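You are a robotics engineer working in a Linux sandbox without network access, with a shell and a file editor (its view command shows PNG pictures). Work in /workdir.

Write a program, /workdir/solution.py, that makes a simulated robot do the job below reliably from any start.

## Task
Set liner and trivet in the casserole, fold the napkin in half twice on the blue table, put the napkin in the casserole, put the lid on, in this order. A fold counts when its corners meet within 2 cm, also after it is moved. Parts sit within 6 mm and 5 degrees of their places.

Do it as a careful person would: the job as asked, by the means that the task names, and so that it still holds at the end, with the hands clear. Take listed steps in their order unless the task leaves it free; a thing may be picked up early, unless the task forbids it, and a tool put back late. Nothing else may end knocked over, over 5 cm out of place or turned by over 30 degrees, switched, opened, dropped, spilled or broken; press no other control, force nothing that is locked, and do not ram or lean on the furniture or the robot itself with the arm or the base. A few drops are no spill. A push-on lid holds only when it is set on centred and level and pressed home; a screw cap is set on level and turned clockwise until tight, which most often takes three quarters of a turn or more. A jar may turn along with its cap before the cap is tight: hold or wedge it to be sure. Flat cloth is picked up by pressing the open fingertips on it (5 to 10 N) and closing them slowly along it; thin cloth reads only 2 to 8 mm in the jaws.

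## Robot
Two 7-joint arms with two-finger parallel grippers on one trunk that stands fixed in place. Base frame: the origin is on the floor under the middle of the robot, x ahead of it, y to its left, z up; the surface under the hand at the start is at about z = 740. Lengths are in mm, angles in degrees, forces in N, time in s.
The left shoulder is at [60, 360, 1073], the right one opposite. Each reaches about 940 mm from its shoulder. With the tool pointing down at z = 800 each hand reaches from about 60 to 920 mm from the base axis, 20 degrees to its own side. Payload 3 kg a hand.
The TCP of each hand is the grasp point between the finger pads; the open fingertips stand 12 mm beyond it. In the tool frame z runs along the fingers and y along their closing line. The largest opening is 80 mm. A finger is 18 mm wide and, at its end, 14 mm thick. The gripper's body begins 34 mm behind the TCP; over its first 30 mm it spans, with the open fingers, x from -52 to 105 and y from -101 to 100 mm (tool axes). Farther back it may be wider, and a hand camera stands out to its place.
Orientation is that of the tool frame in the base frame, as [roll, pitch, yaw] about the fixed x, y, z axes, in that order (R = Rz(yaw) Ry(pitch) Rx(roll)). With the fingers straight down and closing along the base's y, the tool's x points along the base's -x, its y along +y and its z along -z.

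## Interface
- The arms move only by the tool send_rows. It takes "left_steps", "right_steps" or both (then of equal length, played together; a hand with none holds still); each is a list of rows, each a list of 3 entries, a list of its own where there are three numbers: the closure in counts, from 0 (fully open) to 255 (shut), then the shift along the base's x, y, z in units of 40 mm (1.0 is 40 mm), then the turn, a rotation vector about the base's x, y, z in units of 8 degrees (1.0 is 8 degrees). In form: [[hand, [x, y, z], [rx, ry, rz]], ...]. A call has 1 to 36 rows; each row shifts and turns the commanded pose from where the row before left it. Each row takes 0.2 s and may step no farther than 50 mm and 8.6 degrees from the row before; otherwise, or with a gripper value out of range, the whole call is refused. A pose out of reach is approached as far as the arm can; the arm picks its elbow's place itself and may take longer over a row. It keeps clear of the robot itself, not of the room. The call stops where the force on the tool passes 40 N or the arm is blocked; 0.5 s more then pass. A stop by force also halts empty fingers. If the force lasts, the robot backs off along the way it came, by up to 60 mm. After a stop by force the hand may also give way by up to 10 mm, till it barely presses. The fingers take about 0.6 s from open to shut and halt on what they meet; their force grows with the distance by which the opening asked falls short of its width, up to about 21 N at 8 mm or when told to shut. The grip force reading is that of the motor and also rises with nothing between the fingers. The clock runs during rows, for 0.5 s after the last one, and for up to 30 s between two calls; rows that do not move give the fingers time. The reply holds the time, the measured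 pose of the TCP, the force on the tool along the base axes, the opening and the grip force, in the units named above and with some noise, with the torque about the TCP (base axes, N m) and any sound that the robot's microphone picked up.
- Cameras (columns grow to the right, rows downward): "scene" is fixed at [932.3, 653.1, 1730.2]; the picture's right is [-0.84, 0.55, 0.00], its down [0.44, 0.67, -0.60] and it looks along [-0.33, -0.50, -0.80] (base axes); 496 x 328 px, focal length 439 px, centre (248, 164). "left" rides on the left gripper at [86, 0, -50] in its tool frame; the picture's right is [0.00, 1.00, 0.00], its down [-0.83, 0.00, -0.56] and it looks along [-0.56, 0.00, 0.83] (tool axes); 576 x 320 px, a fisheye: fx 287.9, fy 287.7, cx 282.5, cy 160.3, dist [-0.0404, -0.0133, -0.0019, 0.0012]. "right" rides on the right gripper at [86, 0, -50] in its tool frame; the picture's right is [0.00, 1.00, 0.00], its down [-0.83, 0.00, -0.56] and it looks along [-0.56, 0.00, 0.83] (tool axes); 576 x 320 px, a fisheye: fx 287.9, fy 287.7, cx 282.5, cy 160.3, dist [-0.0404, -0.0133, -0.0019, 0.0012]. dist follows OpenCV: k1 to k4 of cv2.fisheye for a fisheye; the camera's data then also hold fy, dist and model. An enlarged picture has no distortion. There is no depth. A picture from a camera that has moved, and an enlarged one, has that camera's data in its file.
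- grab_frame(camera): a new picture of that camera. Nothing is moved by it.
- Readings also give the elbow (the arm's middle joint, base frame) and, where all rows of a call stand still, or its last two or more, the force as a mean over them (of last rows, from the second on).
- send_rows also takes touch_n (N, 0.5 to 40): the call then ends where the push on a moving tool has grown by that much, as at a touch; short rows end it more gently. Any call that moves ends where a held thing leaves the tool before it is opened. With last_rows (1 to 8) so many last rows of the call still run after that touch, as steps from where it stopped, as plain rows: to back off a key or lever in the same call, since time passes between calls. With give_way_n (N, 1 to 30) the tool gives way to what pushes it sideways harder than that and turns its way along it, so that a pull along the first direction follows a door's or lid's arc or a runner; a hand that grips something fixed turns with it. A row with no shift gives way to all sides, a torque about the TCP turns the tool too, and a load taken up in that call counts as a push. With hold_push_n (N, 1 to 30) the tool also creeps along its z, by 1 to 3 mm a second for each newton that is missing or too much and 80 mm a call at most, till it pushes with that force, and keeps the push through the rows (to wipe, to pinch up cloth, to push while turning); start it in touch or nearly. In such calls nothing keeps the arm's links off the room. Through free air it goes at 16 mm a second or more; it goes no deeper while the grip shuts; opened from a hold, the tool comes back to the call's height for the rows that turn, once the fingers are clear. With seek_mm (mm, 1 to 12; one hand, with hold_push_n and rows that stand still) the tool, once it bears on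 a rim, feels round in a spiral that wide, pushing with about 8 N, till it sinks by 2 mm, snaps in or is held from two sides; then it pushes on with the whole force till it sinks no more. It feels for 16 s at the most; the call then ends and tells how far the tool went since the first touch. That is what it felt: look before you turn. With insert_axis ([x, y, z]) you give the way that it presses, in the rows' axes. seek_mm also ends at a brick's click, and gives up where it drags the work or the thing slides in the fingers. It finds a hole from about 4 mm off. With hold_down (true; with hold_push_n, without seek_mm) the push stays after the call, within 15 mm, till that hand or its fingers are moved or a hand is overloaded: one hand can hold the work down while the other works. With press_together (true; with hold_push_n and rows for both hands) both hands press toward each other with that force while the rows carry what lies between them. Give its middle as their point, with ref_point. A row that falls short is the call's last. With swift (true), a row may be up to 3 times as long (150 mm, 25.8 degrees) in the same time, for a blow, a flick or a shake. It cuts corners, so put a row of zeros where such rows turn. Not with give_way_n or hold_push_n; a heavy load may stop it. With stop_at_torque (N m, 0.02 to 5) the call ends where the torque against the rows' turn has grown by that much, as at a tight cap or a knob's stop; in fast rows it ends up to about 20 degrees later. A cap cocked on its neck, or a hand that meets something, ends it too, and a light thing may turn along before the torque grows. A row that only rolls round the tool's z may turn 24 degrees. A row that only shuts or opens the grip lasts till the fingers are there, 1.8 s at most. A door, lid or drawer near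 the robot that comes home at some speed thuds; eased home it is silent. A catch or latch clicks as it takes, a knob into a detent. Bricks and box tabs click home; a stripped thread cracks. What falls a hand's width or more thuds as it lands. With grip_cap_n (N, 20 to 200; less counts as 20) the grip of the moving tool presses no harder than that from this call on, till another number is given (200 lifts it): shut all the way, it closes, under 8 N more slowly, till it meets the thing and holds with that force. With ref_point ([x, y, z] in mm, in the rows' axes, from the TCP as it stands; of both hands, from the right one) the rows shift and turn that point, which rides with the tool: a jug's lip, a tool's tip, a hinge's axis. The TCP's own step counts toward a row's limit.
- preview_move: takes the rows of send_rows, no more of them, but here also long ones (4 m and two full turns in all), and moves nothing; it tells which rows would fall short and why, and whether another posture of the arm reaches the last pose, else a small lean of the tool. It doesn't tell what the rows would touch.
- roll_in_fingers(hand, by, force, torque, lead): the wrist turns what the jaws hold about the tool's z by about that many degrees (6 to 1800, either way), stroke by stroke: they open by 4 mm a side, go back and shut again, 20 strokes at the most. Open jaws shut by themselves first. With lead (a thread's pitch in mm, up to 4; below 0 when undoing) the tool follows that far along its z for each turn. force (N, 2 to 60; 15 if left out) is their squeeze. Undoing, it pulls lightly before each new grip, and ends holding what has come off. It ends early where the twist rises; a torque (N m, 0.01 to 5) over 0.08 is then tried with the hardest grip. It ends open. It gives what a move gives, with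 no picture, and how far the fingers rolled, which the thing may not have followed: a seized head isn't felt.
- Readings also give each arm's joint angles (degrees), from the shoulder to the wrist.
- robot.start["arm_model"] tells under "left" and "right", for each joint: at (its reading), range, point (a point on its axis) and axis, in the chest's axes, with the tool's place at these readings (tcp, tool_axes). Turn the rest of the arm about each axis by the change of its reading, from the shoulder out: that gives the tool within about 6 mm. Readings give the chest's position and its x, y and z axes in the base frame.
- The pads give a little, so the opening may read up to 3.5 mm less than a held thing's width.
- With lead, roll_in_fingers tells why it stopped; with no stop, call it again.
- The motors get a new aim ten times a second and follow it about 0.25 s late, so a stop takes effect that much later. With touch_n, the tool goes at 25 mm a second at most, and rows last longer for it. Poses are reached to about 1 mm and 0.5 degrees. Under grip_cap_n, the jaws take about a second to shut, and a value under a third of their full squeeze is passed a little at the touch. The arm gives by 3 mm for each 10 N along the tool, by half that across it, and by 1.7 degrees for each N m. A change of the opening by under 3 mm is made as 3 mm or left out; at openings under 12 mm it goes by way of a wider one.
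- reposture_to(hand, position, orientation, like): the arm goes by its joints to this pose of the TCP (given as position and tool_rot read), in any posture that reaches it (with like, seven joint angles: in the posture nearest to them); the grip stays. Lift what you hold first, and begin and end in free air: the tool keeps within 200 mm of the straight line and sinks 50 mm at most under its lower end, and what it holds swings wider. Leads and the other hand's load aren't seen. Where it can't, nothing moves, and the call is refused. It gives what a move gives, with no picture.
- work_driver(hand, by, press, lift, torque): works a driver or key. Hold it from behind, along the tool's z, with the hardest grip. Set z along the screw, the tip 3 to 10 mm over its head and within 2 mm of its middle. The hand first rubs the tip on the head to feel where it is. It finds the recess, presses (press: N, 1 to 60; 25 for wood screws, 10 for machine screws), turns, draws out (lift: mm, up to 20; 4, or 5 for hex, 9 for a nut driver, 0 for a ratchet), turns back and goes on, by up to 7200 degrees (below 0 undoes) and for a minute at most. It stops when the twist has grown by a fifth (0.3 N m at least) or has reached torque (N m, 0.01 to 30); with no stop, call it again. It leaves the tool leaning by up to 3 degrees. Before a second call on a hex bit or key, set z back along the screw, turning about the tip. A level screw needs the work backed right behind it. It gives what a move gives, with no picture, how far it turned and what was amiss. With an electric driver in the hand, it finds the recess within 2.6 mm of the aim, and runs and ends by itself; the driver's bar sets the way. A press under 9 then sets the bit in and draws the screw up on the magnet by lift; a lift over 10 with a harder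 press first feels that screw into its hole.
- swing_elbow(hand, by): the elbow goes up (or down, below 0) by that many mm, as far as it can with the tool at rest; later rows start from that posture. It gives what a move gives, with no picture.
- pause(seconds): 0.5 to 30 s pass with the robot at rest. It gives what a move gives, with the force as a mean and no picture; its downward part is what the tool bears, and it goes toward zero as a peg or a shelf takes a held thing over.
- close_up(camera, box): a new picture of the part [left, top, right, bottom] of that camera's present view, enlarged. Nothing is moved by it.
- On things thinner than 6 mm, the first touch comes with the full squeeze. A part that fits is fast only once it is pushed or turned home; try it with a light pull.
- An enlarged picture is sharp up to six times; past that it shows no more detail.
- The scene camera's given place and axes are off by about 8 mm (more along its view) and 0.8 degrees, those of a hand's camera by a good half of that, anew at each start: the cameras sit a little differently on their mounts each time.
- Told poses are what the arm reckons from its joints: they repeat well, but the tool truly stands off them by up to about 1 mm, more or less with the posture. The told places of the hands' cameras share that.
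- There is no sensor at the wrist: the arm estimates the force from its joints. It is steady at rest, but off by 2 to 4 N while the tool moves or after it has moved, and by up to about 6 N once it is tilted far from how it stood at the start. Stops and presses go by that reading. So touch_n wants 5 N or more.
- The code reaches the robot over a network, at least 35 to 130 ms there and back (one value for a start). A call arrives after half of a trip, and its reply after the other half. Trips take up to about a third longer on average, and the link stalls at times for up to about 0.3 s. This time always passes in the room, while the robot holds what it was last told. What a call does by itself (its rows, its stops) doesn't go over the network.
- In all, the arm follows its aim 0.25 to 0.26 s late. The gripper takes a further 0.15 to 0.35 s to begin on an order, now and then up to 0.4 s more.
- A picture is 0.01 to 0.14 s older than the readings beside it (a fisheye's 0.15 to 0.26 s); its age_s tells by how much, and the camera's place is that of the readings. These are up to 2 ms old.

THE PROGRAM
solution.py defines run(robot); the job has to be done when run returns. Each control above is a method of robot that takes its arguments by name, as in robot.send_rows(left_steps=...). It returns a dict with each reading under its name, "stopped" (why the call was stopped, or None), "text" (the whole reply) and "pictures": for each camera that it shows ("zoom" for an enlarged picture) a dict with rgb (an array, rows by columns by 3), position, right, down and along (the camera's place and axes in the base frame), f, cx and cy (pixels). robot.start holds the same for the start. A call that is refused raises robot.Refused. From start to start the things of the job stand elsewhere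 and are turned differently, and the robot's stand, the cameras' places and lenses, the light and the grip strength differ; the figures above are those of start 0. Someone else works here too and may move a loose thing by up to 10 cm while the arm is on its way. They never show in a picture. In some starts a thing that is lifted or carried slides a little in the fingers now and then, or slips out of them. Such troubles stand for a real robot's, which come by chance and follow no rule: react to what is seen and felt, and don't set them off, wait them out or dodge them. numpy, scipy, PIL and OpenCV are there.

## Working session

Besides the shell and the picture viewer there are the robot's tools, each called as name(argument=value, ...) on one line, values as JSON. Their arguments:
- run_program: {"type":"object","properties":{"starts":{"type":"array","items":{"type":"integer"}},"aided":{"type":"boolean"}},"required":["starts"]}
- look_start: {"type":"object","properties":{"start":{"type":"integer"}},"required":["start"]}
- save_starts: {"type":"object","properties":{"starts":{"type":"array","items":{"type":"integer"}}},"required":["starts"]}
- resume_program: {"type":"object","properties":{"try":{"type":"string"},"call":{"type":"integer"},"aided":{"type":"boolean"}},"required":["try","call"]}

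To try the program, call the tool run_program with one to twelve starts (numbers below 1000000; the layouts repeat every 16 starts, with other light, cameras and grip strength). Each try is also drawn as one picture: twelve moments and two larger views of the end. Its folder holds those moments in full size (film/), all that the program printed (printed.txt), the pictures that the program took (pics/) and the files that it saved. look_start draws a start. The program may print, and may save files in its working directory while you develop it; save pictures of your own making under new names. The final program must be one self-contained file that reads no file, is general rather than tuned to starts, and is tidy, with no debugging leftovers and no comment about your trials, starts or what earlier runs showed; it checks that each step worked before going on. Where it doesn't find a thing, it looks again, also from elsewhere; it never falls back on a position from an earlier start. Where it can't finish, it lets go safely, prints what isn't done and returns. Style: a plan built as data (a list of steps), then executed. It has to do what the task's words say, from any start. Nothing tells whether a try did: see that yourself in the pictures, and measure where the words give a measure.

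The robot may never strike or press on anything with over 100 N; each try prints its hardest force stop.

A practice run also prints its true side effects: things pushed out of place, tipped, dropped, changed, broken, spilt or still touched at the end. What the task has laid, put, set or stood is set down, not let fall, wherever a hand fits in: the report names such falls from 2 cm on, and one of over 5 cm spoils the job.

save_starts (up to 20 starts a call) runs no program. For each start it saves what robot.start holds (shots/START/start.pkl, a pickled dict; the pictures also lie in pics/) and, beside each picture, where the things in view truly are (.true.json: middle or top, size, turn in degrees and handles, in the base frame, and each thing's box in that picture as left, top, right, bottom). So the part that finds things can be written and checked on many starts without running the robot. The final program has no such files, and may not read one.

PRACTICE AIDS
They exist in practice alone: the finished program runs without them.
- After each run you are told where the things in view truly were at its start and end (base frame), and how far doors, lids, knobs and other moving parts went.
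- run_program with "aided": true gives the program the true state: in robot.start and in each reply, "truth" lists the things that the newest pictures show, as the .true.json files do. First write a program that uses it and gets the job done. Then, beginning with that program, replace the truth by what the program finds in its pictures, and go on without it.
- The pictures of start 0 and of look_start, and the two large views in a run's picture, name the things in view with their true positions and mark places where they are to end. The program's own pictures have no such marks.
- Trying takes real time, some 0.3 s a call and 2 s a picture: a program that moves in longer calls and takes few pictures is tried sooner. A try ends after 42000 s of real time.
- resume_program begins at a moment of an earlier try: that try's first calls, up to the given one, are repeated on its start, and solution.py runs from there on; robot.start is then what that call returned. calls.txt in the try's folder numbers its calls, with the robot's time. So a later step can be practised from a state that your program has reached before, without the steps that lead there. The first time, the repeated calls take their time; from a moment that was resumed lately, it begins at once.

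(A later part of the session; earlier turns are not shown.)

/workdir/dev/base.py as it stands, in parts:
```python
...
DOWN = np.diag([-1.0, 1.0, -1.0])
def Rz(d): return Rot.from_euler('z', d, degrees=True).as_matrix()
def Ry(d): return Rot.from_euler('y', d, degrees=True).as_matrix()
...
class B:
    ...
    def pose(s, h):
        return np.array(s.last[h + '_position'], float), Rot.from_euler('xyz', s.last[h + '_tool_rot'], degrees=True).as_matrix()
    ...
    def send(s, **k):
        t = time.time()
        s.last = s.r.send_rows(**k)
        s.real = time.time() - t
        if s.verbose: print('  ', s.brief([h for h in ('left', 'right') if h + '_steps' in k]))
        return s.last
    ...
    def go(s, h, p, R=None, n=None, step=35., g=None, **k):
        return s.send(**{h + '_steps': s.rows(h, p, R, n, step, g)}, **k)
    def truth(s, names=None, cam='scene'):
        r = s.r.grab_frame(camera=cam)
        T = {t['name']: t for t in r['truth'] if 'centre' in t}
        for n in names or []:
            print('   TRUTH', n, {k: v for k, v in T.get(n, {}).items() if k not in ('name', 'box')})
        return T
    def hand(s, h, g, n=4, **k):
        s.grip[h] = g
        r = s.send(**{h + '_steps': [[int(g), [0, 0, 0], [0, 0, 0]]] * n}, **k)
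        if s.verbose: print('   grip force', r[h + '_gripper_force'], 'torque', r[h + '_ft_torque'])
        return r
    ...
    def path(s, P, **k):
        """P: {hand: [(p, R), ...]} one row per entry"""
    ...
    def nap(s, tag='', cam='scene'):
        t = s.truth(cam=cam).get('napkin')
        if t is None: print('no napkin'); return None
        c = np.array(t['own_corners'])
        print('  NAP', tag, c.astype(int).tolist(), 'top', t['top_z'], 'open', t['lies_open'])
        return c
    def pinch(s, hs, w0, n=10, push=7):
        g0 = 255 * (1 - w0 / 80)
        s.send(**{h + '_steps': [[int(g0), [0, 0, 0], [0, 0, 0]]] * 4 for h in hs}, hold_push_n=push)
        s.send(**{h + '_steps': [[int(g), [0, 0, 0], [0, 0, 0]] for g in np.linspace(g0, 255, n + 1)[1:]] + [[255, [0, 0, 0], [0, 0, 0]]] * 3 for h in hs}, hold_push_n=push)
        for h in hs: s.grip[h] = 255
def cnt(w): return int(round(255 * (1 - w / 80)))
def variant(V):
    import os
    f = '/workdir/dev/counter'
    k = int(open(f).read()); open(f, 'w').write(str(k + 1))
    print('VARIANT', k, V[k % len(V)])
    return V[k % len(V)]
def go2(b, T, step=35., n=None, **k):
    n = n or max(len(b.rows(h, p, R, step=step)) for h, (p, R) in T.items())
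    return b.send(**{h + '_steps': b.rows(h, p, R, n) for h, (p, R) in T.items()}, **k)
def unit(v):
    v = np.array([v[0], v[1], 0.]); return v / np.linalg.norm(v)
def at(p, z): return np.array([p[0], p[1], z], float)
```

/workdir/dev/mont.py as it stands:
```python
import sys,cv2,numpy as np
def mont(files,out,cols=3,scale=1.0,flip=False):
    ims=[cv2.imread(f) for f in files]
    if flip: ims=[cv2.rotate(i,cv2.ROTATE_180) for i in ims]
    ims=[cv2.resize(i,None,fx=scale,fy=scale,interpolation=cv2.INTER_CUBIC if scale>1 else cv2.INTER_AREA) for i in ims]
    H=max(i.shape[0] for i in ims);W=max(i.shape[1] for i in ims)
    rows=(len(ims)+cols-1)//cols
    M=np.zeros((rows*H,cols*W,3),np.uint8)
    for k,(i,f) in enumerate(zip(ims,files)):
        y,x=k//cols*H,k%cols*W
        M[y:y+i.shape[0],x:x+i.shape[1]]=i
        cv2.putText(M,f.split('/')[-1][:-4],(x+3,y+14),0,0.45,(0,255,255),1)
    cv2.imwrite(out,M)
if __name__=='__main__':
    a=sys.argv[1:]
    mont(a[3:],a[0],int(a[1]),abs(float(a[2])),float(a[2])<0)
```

View /workdir/dev/m.png

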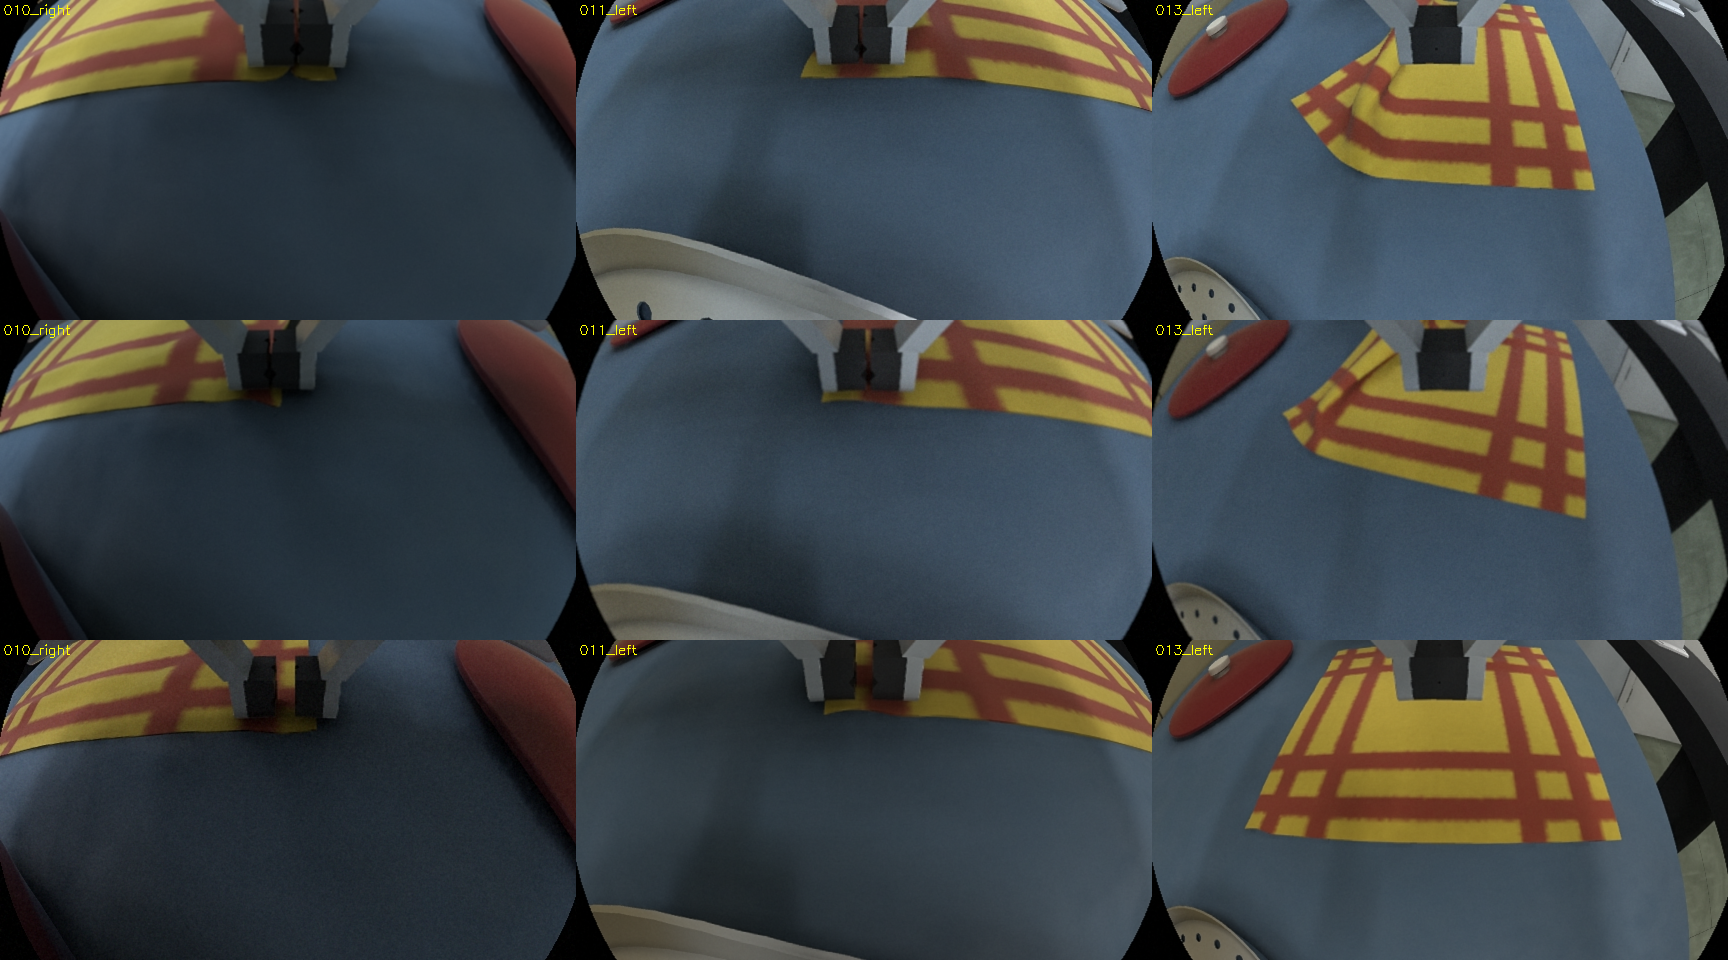

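```bash
cd /workdir; python3 - <<'E'
s=open('dev/base.py').read()
a=s.index("    def pinch("); z=s.index("def cnt(")
s=s[:a]+'''    def pinch(s, hs, w0, push=7, stepw=4):
        Z = [[0, 0, 0], [0, 0, 0]]
        s.send(**{h + '_steps': [[cnt(w0)] + Z] * 3 for h in hs}, hold_push_n=push)
        ws = list(np.arange(w0 - stepw, 12, -stepw)) + [0, 0, 0]
        s.send(**{h + '_steps': [[cnt(w)] + Z for w in ws] for h in hs}, hold_push_n=push)
        for h in hs: s.grip[h] = 255
    def w(s): return (s.last['left_grip_width'], s.last['right_grip_width'], (s.last['stopped'] or '')[11:60])
'''+s[z:]
open('dev/base.py','w').write(s)
E
echo 0 > dev/counter
cat dev/base.py > solution.py; cat >> solution.py <<'E'
def run(robot):
    b = B(robot); b.verbose = False
    v = variant([dict(w=24, m=7, slack=8), dict(w=30, m=6, slack=8), dict(w=36, m=6, slack=8), dict(w=30, m=12, slack=8)])
    w, m, slack = v['w'], v['m'], v['slack']
    C = np.array(b.truth()['napkin']['own_corners'])
    src = {'right': C[2], 'left': C[3]}
    d = unit(C[0] + C[1] - C[2] - C[3]); e = unit(C[3] - C[2])
    yaw = np.degrees(np.arctan2(-d[1], -d[0]))
    R = {'left': Rz(yaw - 90) @ DOWN, 'right': Rz(yaw + 90) @ DOWN}
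    inw = {'right': e, 'left': -e}
    P = {h: src[h] + d * (w / 2 + m) + inw[h] * 12 for h in src}
    for h in P: b.grip[h] = cnt(w)
    go2(b, {h: (at(P[h], 880), R[h]) for h in P})
    go2(b, {h: (at(P[h], 765), R[h]) for h in P})
    for h in P: b.go(h, at(P[h], 745), R[h], touch_n=5)
    b.pinch(list(P), w)
    C = b.nap('pinched %s' % (b.w(),), 'right'); robot.grab_frame(camera='left')
    dst = {'right': C[1], 'left': C[0]}
    go2(b, {h: (b.pose(h)[0] + inw[h] * slack / 2 + [0, 0, 6], R[h]) for h in P}, n=2)
    print(b.w())
    P0 = {h: b.pose(h)[0] for h in P}
    E = {h: dst[h] + inw[h] * (12 + slack / 2) - d * 0 for h in P}
    def pt(h, a):
        q = P0[h] + (E[h] - P0[h]) * (1 - np.cos(a)) / 2
        q[2] = P0[h][2] + 85 * np.sin(a)
        return q
    for A in (np.linspace(.1, 1.6, 12), np.linspace(1.7, np.pi, 14)):
        b.path({h: [(pt(h, a), R[h]) for a in A] for h in P})
        b.nap('arc %s' % (b.w(),), 'left')
    for h in P: b.grip[h] = cnt(20)
    go2(b, {h: b.pose(h) for h in P}, n=3)
    b.truth(cam='left')
    go2(b, {h: (b.pose(h)[0] + d * 15 + [0, 0, 40], R[h]) for h in P}, step=10)
    go2(b, {'left': (at(C.mean(0) + d * 65 + e * 30, 940), R['left']), 'right': (at(C.mean(0) - e * 300, 950), R['right'])})
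    C = b.nap('end', 'left')
    print('ERR', C[2] - C[1], C[3] - C[0])
E
```

```text
(no output)
```

run_program(starts=[1,17,33,49], aided=true)

```text
start 1: the program ran to its end; ended at 30 s after 19 calls; force stops 0; side effects: none; picture: runs/008_start1/film.png
truly, at the start (base frame, mm): casserole middle [540.0, -216.0, 768.0], turned -106.0 degrees; steel liner middle [477.0, -517.0, 767.0], turned -87.0 degrees; steel trivet middle [647.0, 396.0, 750.0], turned 77.0 degrees; napkin middle [520.0, 88.0, 741.0], its own corners [[384.0, 208.0, 741.0], [405.0, -50.0, 743.0], [656.0, -33.0, 743.0], [642.0, 225.0, 742.0]], 100% lying open; blue table top [700.0, -50.0, 740.0], turned -90.0 degrees; casserole top [540.0, -216.0, 756.0], turned -106.0 degrees; casserole lid middle [857.0, 0.0, 763.0], turned 103.0 degrees
truly, at the end (base frame, mm): casserole middle [540.0, -216.0, 768.0], turned -106.0 degrees; steel liner middle [477.0, -517.0, 767.0], turned -87.0 degrees; steel trivet middle [647.0, 396.0, 750.0], turned 77.0 degrees; napkin middle [531.0, 89.0, 741.0], its own corners [[397.0, 211.0, 741.0], [413.0, -48.0, 743.0], [666.0, -31.0, 742.0], [654.0, 222.0, 742.0]], 99% lying open; blue table top [700.0, -50.0, 740.0], turned -90.0 degrees; casserole top [540.0, -216.0, 756.0], turned -106.0 degrees; casserole lid middle [857.0, 0.0, 763.0], turned 103.0 degrees
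VARIANT 0 {'w': 24, 'm': 7, 'slack': 8}
  NAP pinched (0.0, 0.0, '') [[397, 211, 741], [413, -48, 743], [660, -31, 740], [645, 223, 740]] top 750.0 open 0.97
(0.0, 0.0, '')
  NAP arc (0.0, 0.0, '') [[397, 211, 741], [413, -48, 743], [666, -31, 742], [654, 222, 742]] top 744.0 open 0.99
  NAP arc (0.0, 0.0, '') [[397, 211, 741], [413, -48, 743], [666, -31, 742], [654, 222, 742]] top 744.0 open 0.99
  NAP end [[397, 211, 741], [413, -48, 743], [666, -31, 742], [654, 222, 742]] top 744.0 open 0.99
ERR [253.  17.  -1.] [257.  11.   1.]

start 17: the program ran to its end; ended at 26 s after 19 calls; force stops 0; side effects: none; picture: runs/008_start17/film.png
truly, at the start (base frame, mm): casserole middle [540.0, -216.0, 768.0], turned -106.0 degrees; steel liner middle [477.0, -517.0, 767.0], turned -87.0 degrees; steel trivet middle [647.0, 396.0, 750.0], turned 77.0 degrees; napkin middle [520.0, 88.0, 741.0], its own corners [[384.0, 208.0, 741.0], [405.0, -50.0, 743.0], [656.0, -33.0, 743.0], [642.0, 225.0, 742.0]], 100% lying open; blue table top [700.0, -50.0, 740.0], turned -90.0 degrees; casserole top [540.0, -216.0, 756.0], turned -106.0 degrees; casserole lid middle [857.0, 0.0, 763.0], turned 103.0 degrees
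truly, at the end (base frame, mm): casserole middle [540.0, -216.0, 768.0], turned -106.0 degrees; steel liner middle [477.0, -517.0, 767.0], turned -87.0 degrees; steel trivet middle [647.0, 396.0, 750.0], turned 77.0 degrees; napkin middle [445.0, 88.0, 743.0], its own corners [[393.0, 214.0, 741.0], [415.0, -44.0, 741.0], [426.0, -42.0, 748.0], [421.0, 210.0, 743.0]], 43% lying open; blue table top [700.0, -50.0, 740.0], turned -90.0 degrees; casserole top [540.0, -216.0, 756.0], turned -106.0 degrees; casserole lid middle [857.0, 0.0, 763.0], turned 103.0 degrees
VARIANT 2 {'w': 36, 'm': 6, 'slack': 8}
  NAP pinched (2.0, 1.8, '') [[403, 213, 741], [415, -46, 743], [633, -33, 740], [629, 223, 740]] top 753.0 open 0.91
(2.0, 1.8, '')
  NAP arc (2.0, 1.8, '') [[402, 213, 741], [414, -46, 743], [520, -36, 827], [513, 214, 816]] top 841.0 open 0.52
  NAP arc (2.0, 1.8, '') [[393, 214, 741], [415, -44, 740], [415, -42, 743], [416, 208, 742]] top 758.0 open 0.43
  NAP end [[393, 214, 741], [415, -44, 741], [426, -42, 748], [421, 210, 743]] top 762.0 open 0.43
ERR [11.  2.  7.] [28. -4.  2.]

start 33: the program ran to its end; ended at 28 s after 19 calls; force stops 0; side effects: none; picture: runs/008_start33/film.png
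truly, at the start (base frame, mm): casserole middle [540.0, -216.0, 768.0], turned -106.0 degrees; steel liner middle [477.0, -517.0, 767.0], turned -87.0 degrees; steel trivet middle [647.0, 397.0, 750.0], turned 77.0 degrees; napkin middle [520.0, 88.0, 741.0], its own corners [[384.0, 208.0, 741.0], [405.0, -50.0, 743.0], [656.0, -33.0, 743.0], [642.0, 225.0, 742.0]], 100% lying open; blue table top [700.0, -50.0, 740.0], turned -90.0 degrees; casserole top [540.0, -216.0, 756.0], turned -106.0 degrees; casserole lid middle [857.0, 0.0, 763.0], turned 103.0 degrees
truly, at the end (base frame, mm): casserole middle [540.0, -216.0, 768.0], turned -106.0 degrees; steel liner middle [477.0, -517.0, 767.0], turned -87.0 degrees; steel trivet middle [647.0, 397.0, 750.0], turned 77.0 degrees; napkin middle [478.0, 72.0, 744.0], its own corners [[409.0, 213.0, 741.0], [403.0, -47.0, 742.0], [421.0, -41.0, 746.0], [609.0, 100.0, 743.0]], 58% lying open; blue table top [700.0, -50.0, 740.0], turned -90.0 degrees; casserole top [540.0, -216.0, 756.0], turned -106.0 degrees; casserole lid middle [857.0, 0.0, 763.0], turned 103.0 degrees
VARIANT 1 {'w': 30, 'm': 6, 'slack': 8}
  NAP pinched (0.0, 1.3, '') [[402, 214, 741], [415, -45, 743], [644, -33, 740], [631, 223, 740]] top 752.0 open 0.92
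(0.0, 1.3, '')
  NAP arc (0.0, 1.3, '') [[409, 214, 741], [409, -45, 743], [523, -35, 822], [641, 143, 743]] top 838.0 open 0.68
  NAP arc (0.0, 1.3, '') [[409, 213, 741], [403, -46, 741], [417, -40, 742], [609, 100, 743]] top 761.0 open 0.58
  NAP end [[409, 213, 741], [403, -47, 742], [421, -41, 746], [609, 100, 743]] top 762.0 open 0.58
ERR [18.  6.  4.] [ 200. -113.    2.]

start 49: the program ran to its end; ended at 27 s after 19 calls; force stops 0; side effects: none; picture: runs/008_start49/film.png
truly, at the start (base frame, mm): casserole middle [540.0, -216.0, 768.0], turned -106.0 degrees; steel liner middle [477.0, -517.0, 767.0], turned -87.0 degrees; steel trivet middle [647.0, 396.0, 750.0], turned 77.0 degrees; napkin middle [520.0, 88.0, 741.0], its own corners [[384.0, 208.0, 741.0], [405.0, -50.0, 743.0], [656.0, -33.0, 743.0], [642.0, 225.0, 742.0]], 100% lying open; blue table top [700.0, -50.0, 740.0], turned -90.0 degrees; casserole top [540.0, -216.0, 756.0], turned -106.0 degrees; casserole lid middle [857.0, 0.0, 763.0], turned 103.0 degrees
truly, at the end (base frame, mm): casserole middle [540.0, -216.0, 768.0], turned -106.0 degrees; steel liner middle [477.0, -517.0, 767.0], turned -87.0 degrees; steel trivet middle [647.0, 396.0, 750.0], turned 77.0 degrees; napkin middle [440.0, 87.0, 743.0], its own corners [[392.0, 212.0, 741.0], [406.0, -45.0, 741.0], [428.0, -40.0, 744.0], [416.0, 211.0, 745.0]], 42% lying open; blue table top [700.0, -50.0, 740.0], turned -90.0 degrees; casserole top [540.0, -216.0, 756.0], turned -106.0 degrees; casserole lid middle [857.0, 0.0, 763.0], turned 103.0 degrees
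VARIANT 3 {'w': 30, 'm': 12, 'slack': 8}
  NAP pinched (1.9, 1.9, '') [[401, 213, 741], [415, -46, 743], [643, -33, 740], [629, 224, 740]] top 758.0 open 0.92
(1.9, 1.9, '')
  NAP arc (1.9, 1.9, '') [[401, 213, 741], [415, -46, 743], [521, -36, 814], [508, 214, 815]] top 840.0 open 0.53
  NAP arc (1.9, 1.9, '') [[392, 211, 740], [403, -45, 740], [427, -40, 742], [413, 210, 742]] top 763.0 open 0.41
  NAP end [[392, 212, 741], [406, -45, 741], [428, -40, 744], [416, 211, 745]] top 765.0 open 0.42
ERR [22.  5.  3.] [24. -1.  4.]
```

```bash
cd /workdir; python3 dev/mont.py dev/m.png 3 -1 $(ls runs/008_start17/pics/*.png | grep -v -e 000_ -e scene ) $(ls runs/008_start49/pics/*.png | grep -v -e 000_ -e scene | tail -3)
```

```text
(no output)
```

View /workdir/dev/m.png

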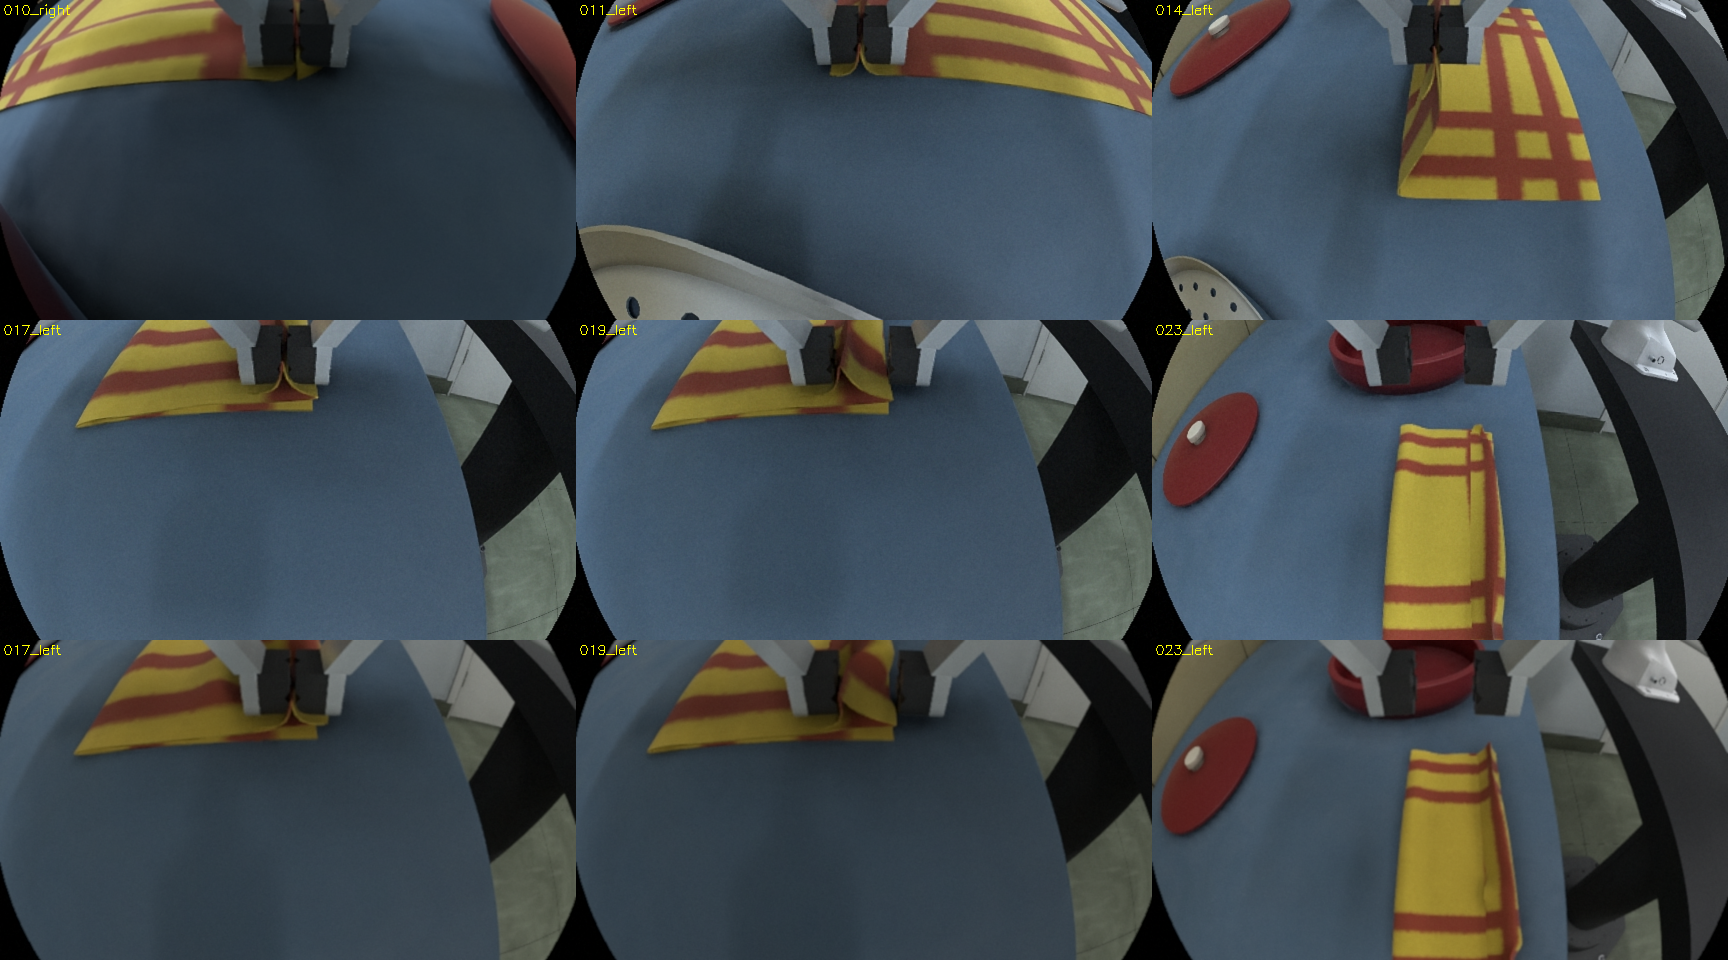

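```bash
cd /workdir; cat >> dev/base.py <<'E'
def crease_fold(b, P, R, d, w, lift, run, slack=0, low=4, tag='', cams=('left',)):
    hs = list(P)
    for h in P: b.grip[h] = cnt(w)
    go2(b, {h: (at(P[h], 860), R[h]) for h in P})
    go2(b, {h: (at(P[h], 772), R[h]) for h in P})
    for h in P: b.go(h, at(P[h], 745), R[h], touch_n=5)
    b.pinch(hs, w)
    b.nap('pinched %s' % (b.w(),), cams[0])
    mid = np.mean([P[h] for h in P], 0)
    P0 = {h: b.pose(h)[0] + (unit(mid - P[h]) * slack / 2 if len(P) > 1 else 0) for h in P}
    go2(b, {h: (P0[h] + [0, 0, 6], R[h]) for h in P}, n=2)
    go2(b, {h: (P0[h] + [0, 0, lift], R[h]) for h in P}, step=12)
    go2(b, {h: (P0[h] + [0, 0, lift] - d * run * 0.6, R[h]) for h in P}, step=10)
    b.nap('hang %s' % (b.w(),), cams[-1])
    b.path({h: [(P0[h] + d * run * (s - 0.6) + [0, 0, low + (lift - low) * (1 - s)], R[h]) for s in np.linspace(0, 1, 21)[1:]] for h in P})
    b.nap('laid %s' % (b.w(),), cams[-1])
    for h in P: b.grip[h] = cnt(25)
    go2(b, {h: b.pose(h) for h in P}, n=3)
    go2(b, {h: (b.pose(h)[0] + d * 10 + [0, 0, 40], R[h]) for h in P}, step=10)
def spread(C): return max(np.linalg.norm(p - q) for p in C for q in C)
E
echo 0 > dev/counter
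cat dev/base.py > solution.py; cat >> solution.py <<'E'
def run(robot):
    b = B(robot); b.verbose = False
    v = variant([dict(w=40, ins=14, w2=44), dict(w=40, ins=35, w2=60)])
    C = np.array(b.truth()['napkin']['own_corners'])
    d = unit(C[2] + C[3] - C[0] - C[1]); e = unit(C[3] + C[0] - C[2] - C[1])
    yaw = np.degrees(np.arctan2(d[1], d[0]))
    R = {'left': Rz(yaw - 90) @ DOWN, 'right': Rz(yaw + 90) @ DOWN}
    P = {'left': (C[0] + C[3]) / 2 - e * v['ins'], 'right': (C[1] + C[2]) / 2 + e * v['ins']}
    crease_fold(b, P, R, d, v['w'], 125, 170, slack=4)
    go2(b, {'left': (at(C.mean(0) + e * 60, 940), R['left']), 'right': (at(C.mean(0) - e * 250, 900), Rz(yaw + 90) @ Ry(-15) @ DOWN)})
    C = b.nap('end1', 'left')
    print('ERR', C[2] - C[1], C[3] - C[0])
    e = unit(C[3] + C[0] - C[2] - C[1]); d = np.array([e[1], -e[0], 0])
    yaw = np.degrees(np.arctan2(d[1], d[0]))
    crease_fold(b, {'left': C.mean(0) + d * 64}, {'left': Rz(yaw) @ DOWN}, e, v['w2'], 125, 170, cams=('left', 'right'))
    b.go('left', at(C.mean(0) - d * 60, 900))
    C = b.nap('end2', 'left')
    print('SPREAD', spread(C))
E
```

```text
(no output)
```

run_program(starts=[12,28], aided=true)

```text
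start 12: the program ran to its end; ended at 56 s after 34 calls; force stops 0; side effects: none; picture: runs/009_start12/film.png
truly, at the start (base frame, mm): casserole middle [582.0, -53.0, 768.0], turned -93.0 degrees; steel liner middle [595.0, -346.0, 767.0], turned -103.0 degrees; steel trivet middle [665.0, 528.0, 750.0], turned 135.0 degrees; napkin middle [494.0, 243.0, 741.0], its own corners [[365.0, 370.0, 741.0], [371.0, 112.0, 742.0], [623.0, 115.0, 743.0], [623.0, 373.0, 742.0]], 100% lying open; blue table top [700.0, 100.0, 740.0], turned -90.0 degrees; casserole top [582.0, -53.0, 756.0], turned -93.0 degrees; casserole lid middle [894.0, 166.0, 763.0], turned 124.0 degrees
truly, at the end (base frame, mm): casserole middle [582.0, -53.0, 768.0], turned -93.0 degrees; steel liner middle [595.0, -346.0, 767.0], turned -103.0 degrees; steel trivet middle [665.0, 528.0, 750.0], turned 135.0 degrees; napkin middle [518.0, 240.0, 747.0], its own corners [[456.0, 198.0, 742.0], [445.0, 197.0, 742.0], [536.0, 129.0, 741.0], [538.0, 262.0, 740.0]], 30% lying open; blue table top [700.0, 100.0, 740.0], turned -90.0 degrees; casserole top [582.0, -53.0, 756.0], turned -93.0 degrees; casserole lid middle [894.0, 166.0, 763.0], turned 124.0 degrees
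VARIANT 0 {'w': 40, 'ins': 14, 'w2': 44}
  NAP pinched (1.7, 2.0, '') [[384, 374, 741], [388, 115, 743], [609, 116, 743], [607, 375, 742]] top 761.0 open 0.88
  NAP hang (1.7, 2.0, '') [[384, 372, 750], [387, 117, 753], [389, 116, 750], [396, 372, 749]] top 879.0 open 0.1
  NAP laid (1.7, 2.0, '') [[447, 374, 741], [451, 115, 744], [452, 115, 741], [450, 375, 741]] top 757.0 open 0.5
  NAP end1 [[446, 374, 741], [450, 115, 744], [451, 115, 741], [449, 375, 741]] top 751.0 open 0.51
ERR [ 1.  0. -3.] [3. 1. 0.]
  NAP pinched (1.7, 24.9, '') [[445, 356, 741], [451, 130, 744], [453, 120, 741], [452, 369, 741]] top 766.0 open 0.46
  NAP hang (1.7, 24.9, '') [[460, 165, 746], [457, 125, 747], [507, 94, 741], [531, 238, 741]] top 878.0 open 0.19
  NAP laid (1.7, 24.9, '') [[456, 198, 742], [445, 197, 742], [538, 130, 741], [538, 262, 740]] top 772.0 open 0.29
  NAP end2 [[456, 198, 742], [445, 197, 742], [536, 129, 741], [538, 262, 740]] top 774.0 open 0.3
SPREAD 133.0187956643722

start 28: the program ran to its end; ended at 56 s after 34 calls; force stops 0; side effects: none; picture: runs/009_start28/film.png
truly, at the start (base frame, mm): casserole middle [582.0, -53.0, 768.0], turned -93.0 degrees; steel liner middle [595.0, -346.0, 767.0], turned -103.0 degrees; steel trivet middle [665.0, 528.0, 750.0], turned 135.0 degrees; napkin middle [494.0, 243.0, 741.0], its own corners [[365.0, 370.0, 741.0], [371.0, 111.0, 742.0], [623.0, 115.0, 743.0], [623.0, 373.0, 742.0]], 100% lying open; blue table top [700.0, 100.0, 740.0], turned -90.0 degrees; casserole top [582.0, -53.0, 756.0], turned -93.0 degrees; casserole lid middle [894.0, 166.0, 763.0], turned 124.0 degrees
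truly, at the end (base frame, mm): casserole middle [582.0, -53.0, 768.0], turned -93.0 degrees; steel liner middle [595.0, -346.0, 767.0], turned -103.0 degrees; steel trivet middle [665.0, 528.0, 750.0], turned 135.0 degrees; napkin middle [515.0, 274.0, 744.0], its own corners [[452.0, 226.0, 741.0], [455.0, 206.0, 746.0], [450.0, 213.0, 741.0], [467.0, 203.0, 742.0]], 26% lying open; blue table top [700.0, 100.0, 740.0], turned -90.0 degrees; casserole top [582.0, -53.0, 756.0], turned -93.0 degrees; casserole lid middle [894.0, 166.0, 763.0], turned 124.0 degrees
VARIANT 1 {'w': 40, 'ins': 35, 'w2': 60}
  NAP pinched (1.9, 1.9, '') [[384, 372, 741], [390, 113, 743], [609, 116, 743], [606, 375, 742]] top 758.0 open 0.88
  NAP hang (1.9, 1.9, '') [[390, 371, 750], [388, 118, 751], [391, 117, 749], [394, 370, 750]] top 879.0 open 0.09
  NAP laid (1.9, 1.9, '') [[448, 371, 741], [454, 113, 744], [454, 113, 741], [450, 372, 741]] top 759.0 open 0.47
  NAP end1 [[447, 371, 741], [452, 113, 744], [453, 113, 741], [449, 372, 741]] top 751.0 open 0.5
ERR [ 1.  0. -3.] [2. 1. 0.]
  NAP pinched (2.7, 24.9, '') [[452, 344, 741], [454, 140, 744], [455, 140, 741], [454, 347, 741]] top 776.0 open 0.4
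  NAP hang (2.7, 24.9, '') [[468, 161, 756], [466, 132, 758], [462, 144, 762], [481, 153, 743]] top 897.0 open 0.08
  NAP laid (2.7, 24.9, '') [[452, 226, 741], [456, 205, 745], [450, 213, 741], [467, 203, 742]] top 780.0 open 0.24
  NAP end2 [[452, 226, 741], [455, 206, 746], [450, 213, 741], [467, 203, 742]] top 767.0 open 0.26
SPREAD 27.477263328068172
```

```bash
cd /workdir; cat > dev/last.sh <<'E'
#!/bin/bash
# all folders of the newest run
n=$(ls /workdir/runs | tail -1 | cut -d_ -f1); ls -d /workdir/runs/${n}_*
E
chmod +x dev/last.sh; python3 dev/mont.py dev/m.png 4 -0.85 $(for d in $(dev/last.sh); do ls $d/pics/*.png | grep -v -e 000_ -e scene; done)
```

```text
(no output)
```

View /workdir/dev/m.png

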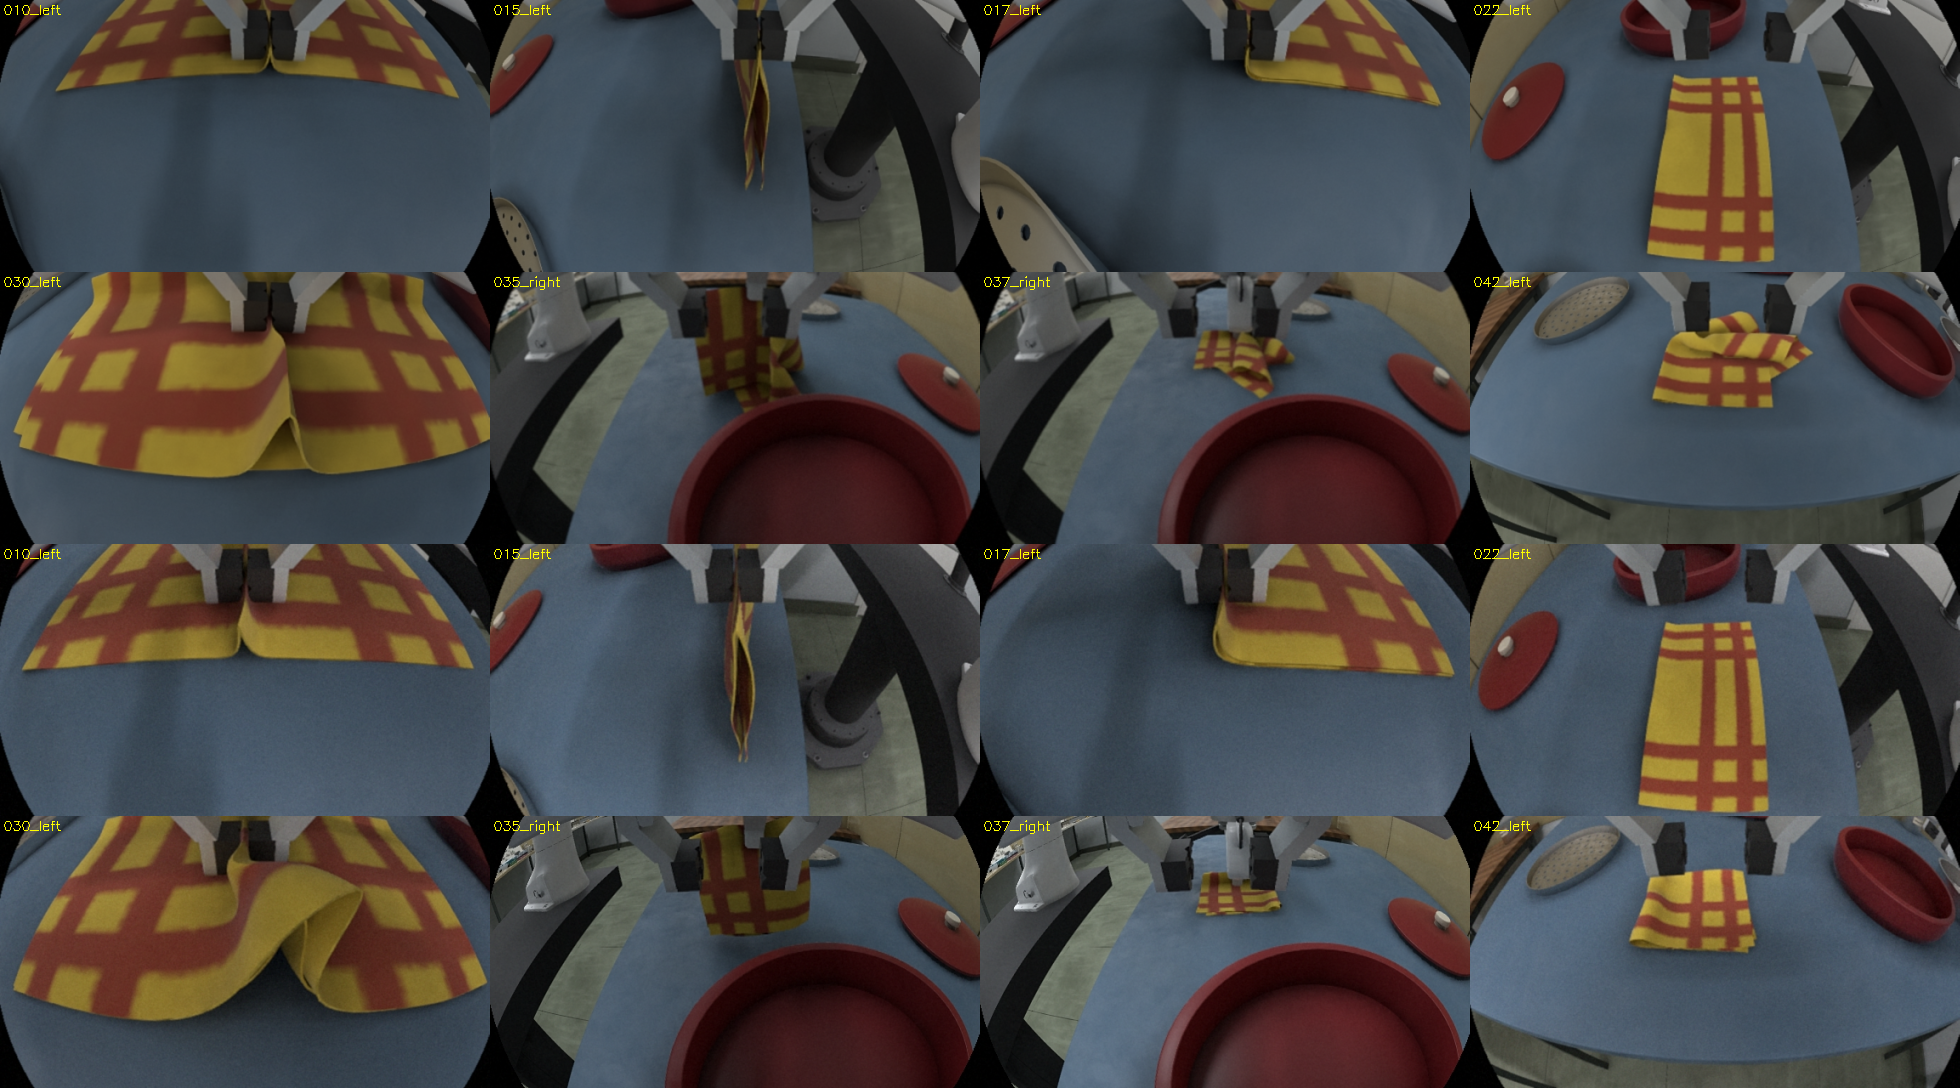

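```bash
cd /workdir; cat >> dev/base.py <<'E'
def rel(b, tag, d, cam='left', ref=None):
    t = b.truth(cam=cam).get('napkin')
    if t is None: t = b.truth()['napkin']
    C = np.array(t['own_corners']); e = np.array([-d[1], d[0], 0])
    q = C - C.mean(0)
    print(' %-6s w%.1f spread %2.0f al %s lat %s z %s top %d open %.2f %s' % (tag, b.last['left_grip_width'], spread(C), (q @ d).round().astype(int), (q @ e).round().astype(int), (C[:, 2] - 740).astype(int), t['top_z'] - 740, t['lies_open'], (b.last['stopped'] or '')[11:50]))
    return C
E
echo 0 > dev/counter
cat dev/base.py > solution.py; cat >> solution.py <<'E'
def run(robot):
    b = B(robot); b.verbose = False
    v = variant([dict(w=60, push=10, lat=0), dict(w=70, push=10, lat=0), dict(w=80, push=10, lat=0), dict(w=60, push=14, lat=0), dict(w=70, push=10, lat=-10), dict(w=70, push=10, lat=10)])
    C = np.array(b.truth()['napkin']['own_corners'])
    d = unit(C[2] + C[3] - C[0] - C[1]); e = unit(C[3] + C[0] - C[2] - C[1])
    yaw = np.degrees(np.arctan2(d[1], d[0]))
    R = {'left': Rz(yaw - 90) @ DOWN, 'right': Rz(yaw + 90) @ DOWN}
    P = {'left': (C[0] + C[3]) / 2 - e * 45, 'right': (C[1] + C[2]) / 2 + e * 45}
    nap = b.nap; b.nap = lambda *a: None
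    crease_fold(b, P, R, d, 44, 125, 170, slack=4)
    go2(b, {'left': (at(C.mean(0) + e * 60, 940), R['left']), 'right': (at(C.mean(0) - e * 260, 960), R['right'])})
    C = np.array(b.truth()['napkin']['own_corners'])
    print('ERR1', C[2] - C[1], C[3] - C[0])
    e = unit(C[3] + C[0] - C[2] - C[1]); d = np.array([e[1], -e[0], 0])
    R = Rz(np.degrees(np.arctan2(d[1], d[0]))) @ DOWN
    h = 'left'; w = v['w']
    p = C.mean(0) + d * (64 + v['lat'])
    b.go(h, at(p, 850), R, g=cnt(w)); b.go(h, at(p, 772), R); b.go(h, at(p, 745), R, touch_n=5)
    b.pinch([h], w, v['push'])
    C2 = np.array(b.truth(cam='left')['napkin']['own_corners'])
    print(' gathered', np.abs((C2 - C) @ e).round(), b.w())
    def lay(p0, run, lift=125, low=5):
        b.go(h, p0 + [0, 0, lift], R, step=12)
        b.go(h, p0 + [0, 0, lift] - e * run * 0.4, R, step=10)
        rel(b, 'hang', e)
        b.path({h: [(p0 + e * run * (s - 0.4) + [0, 0, low + (lift - low) * (1 - s)], R) for s in np.linspace(0, 1, 21)[1:]]})
        rel(b, 'laid', e)
        p1 = b.pose(h)[0]
        b.hand(h, cnt(30), 2)
        b.go(h, p1 + [0, 0, 50], R, step=10)
        b.go(h, p1 + [0, 0, 100] - d * 70 - e * 30, R)
        rel(b, 'free', e)
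        return p1
    p0 = b.pose(h)[0]
    p1 = lay(p0, 150)
    b.go(h, at(p1 + e * 5, 830), R, g=cnt(50)); b.go(h, at(p1 + e * 5, 780), R); b.go(h, at(p1 + e * 5, 745), R, touch_n=5)
    b.pinch([h], 50, 7)
    rel(b, 'regrip', e)
    lay(b.pose(h)[0] - e * 40, 125)
E
```

```text
(no output)
```

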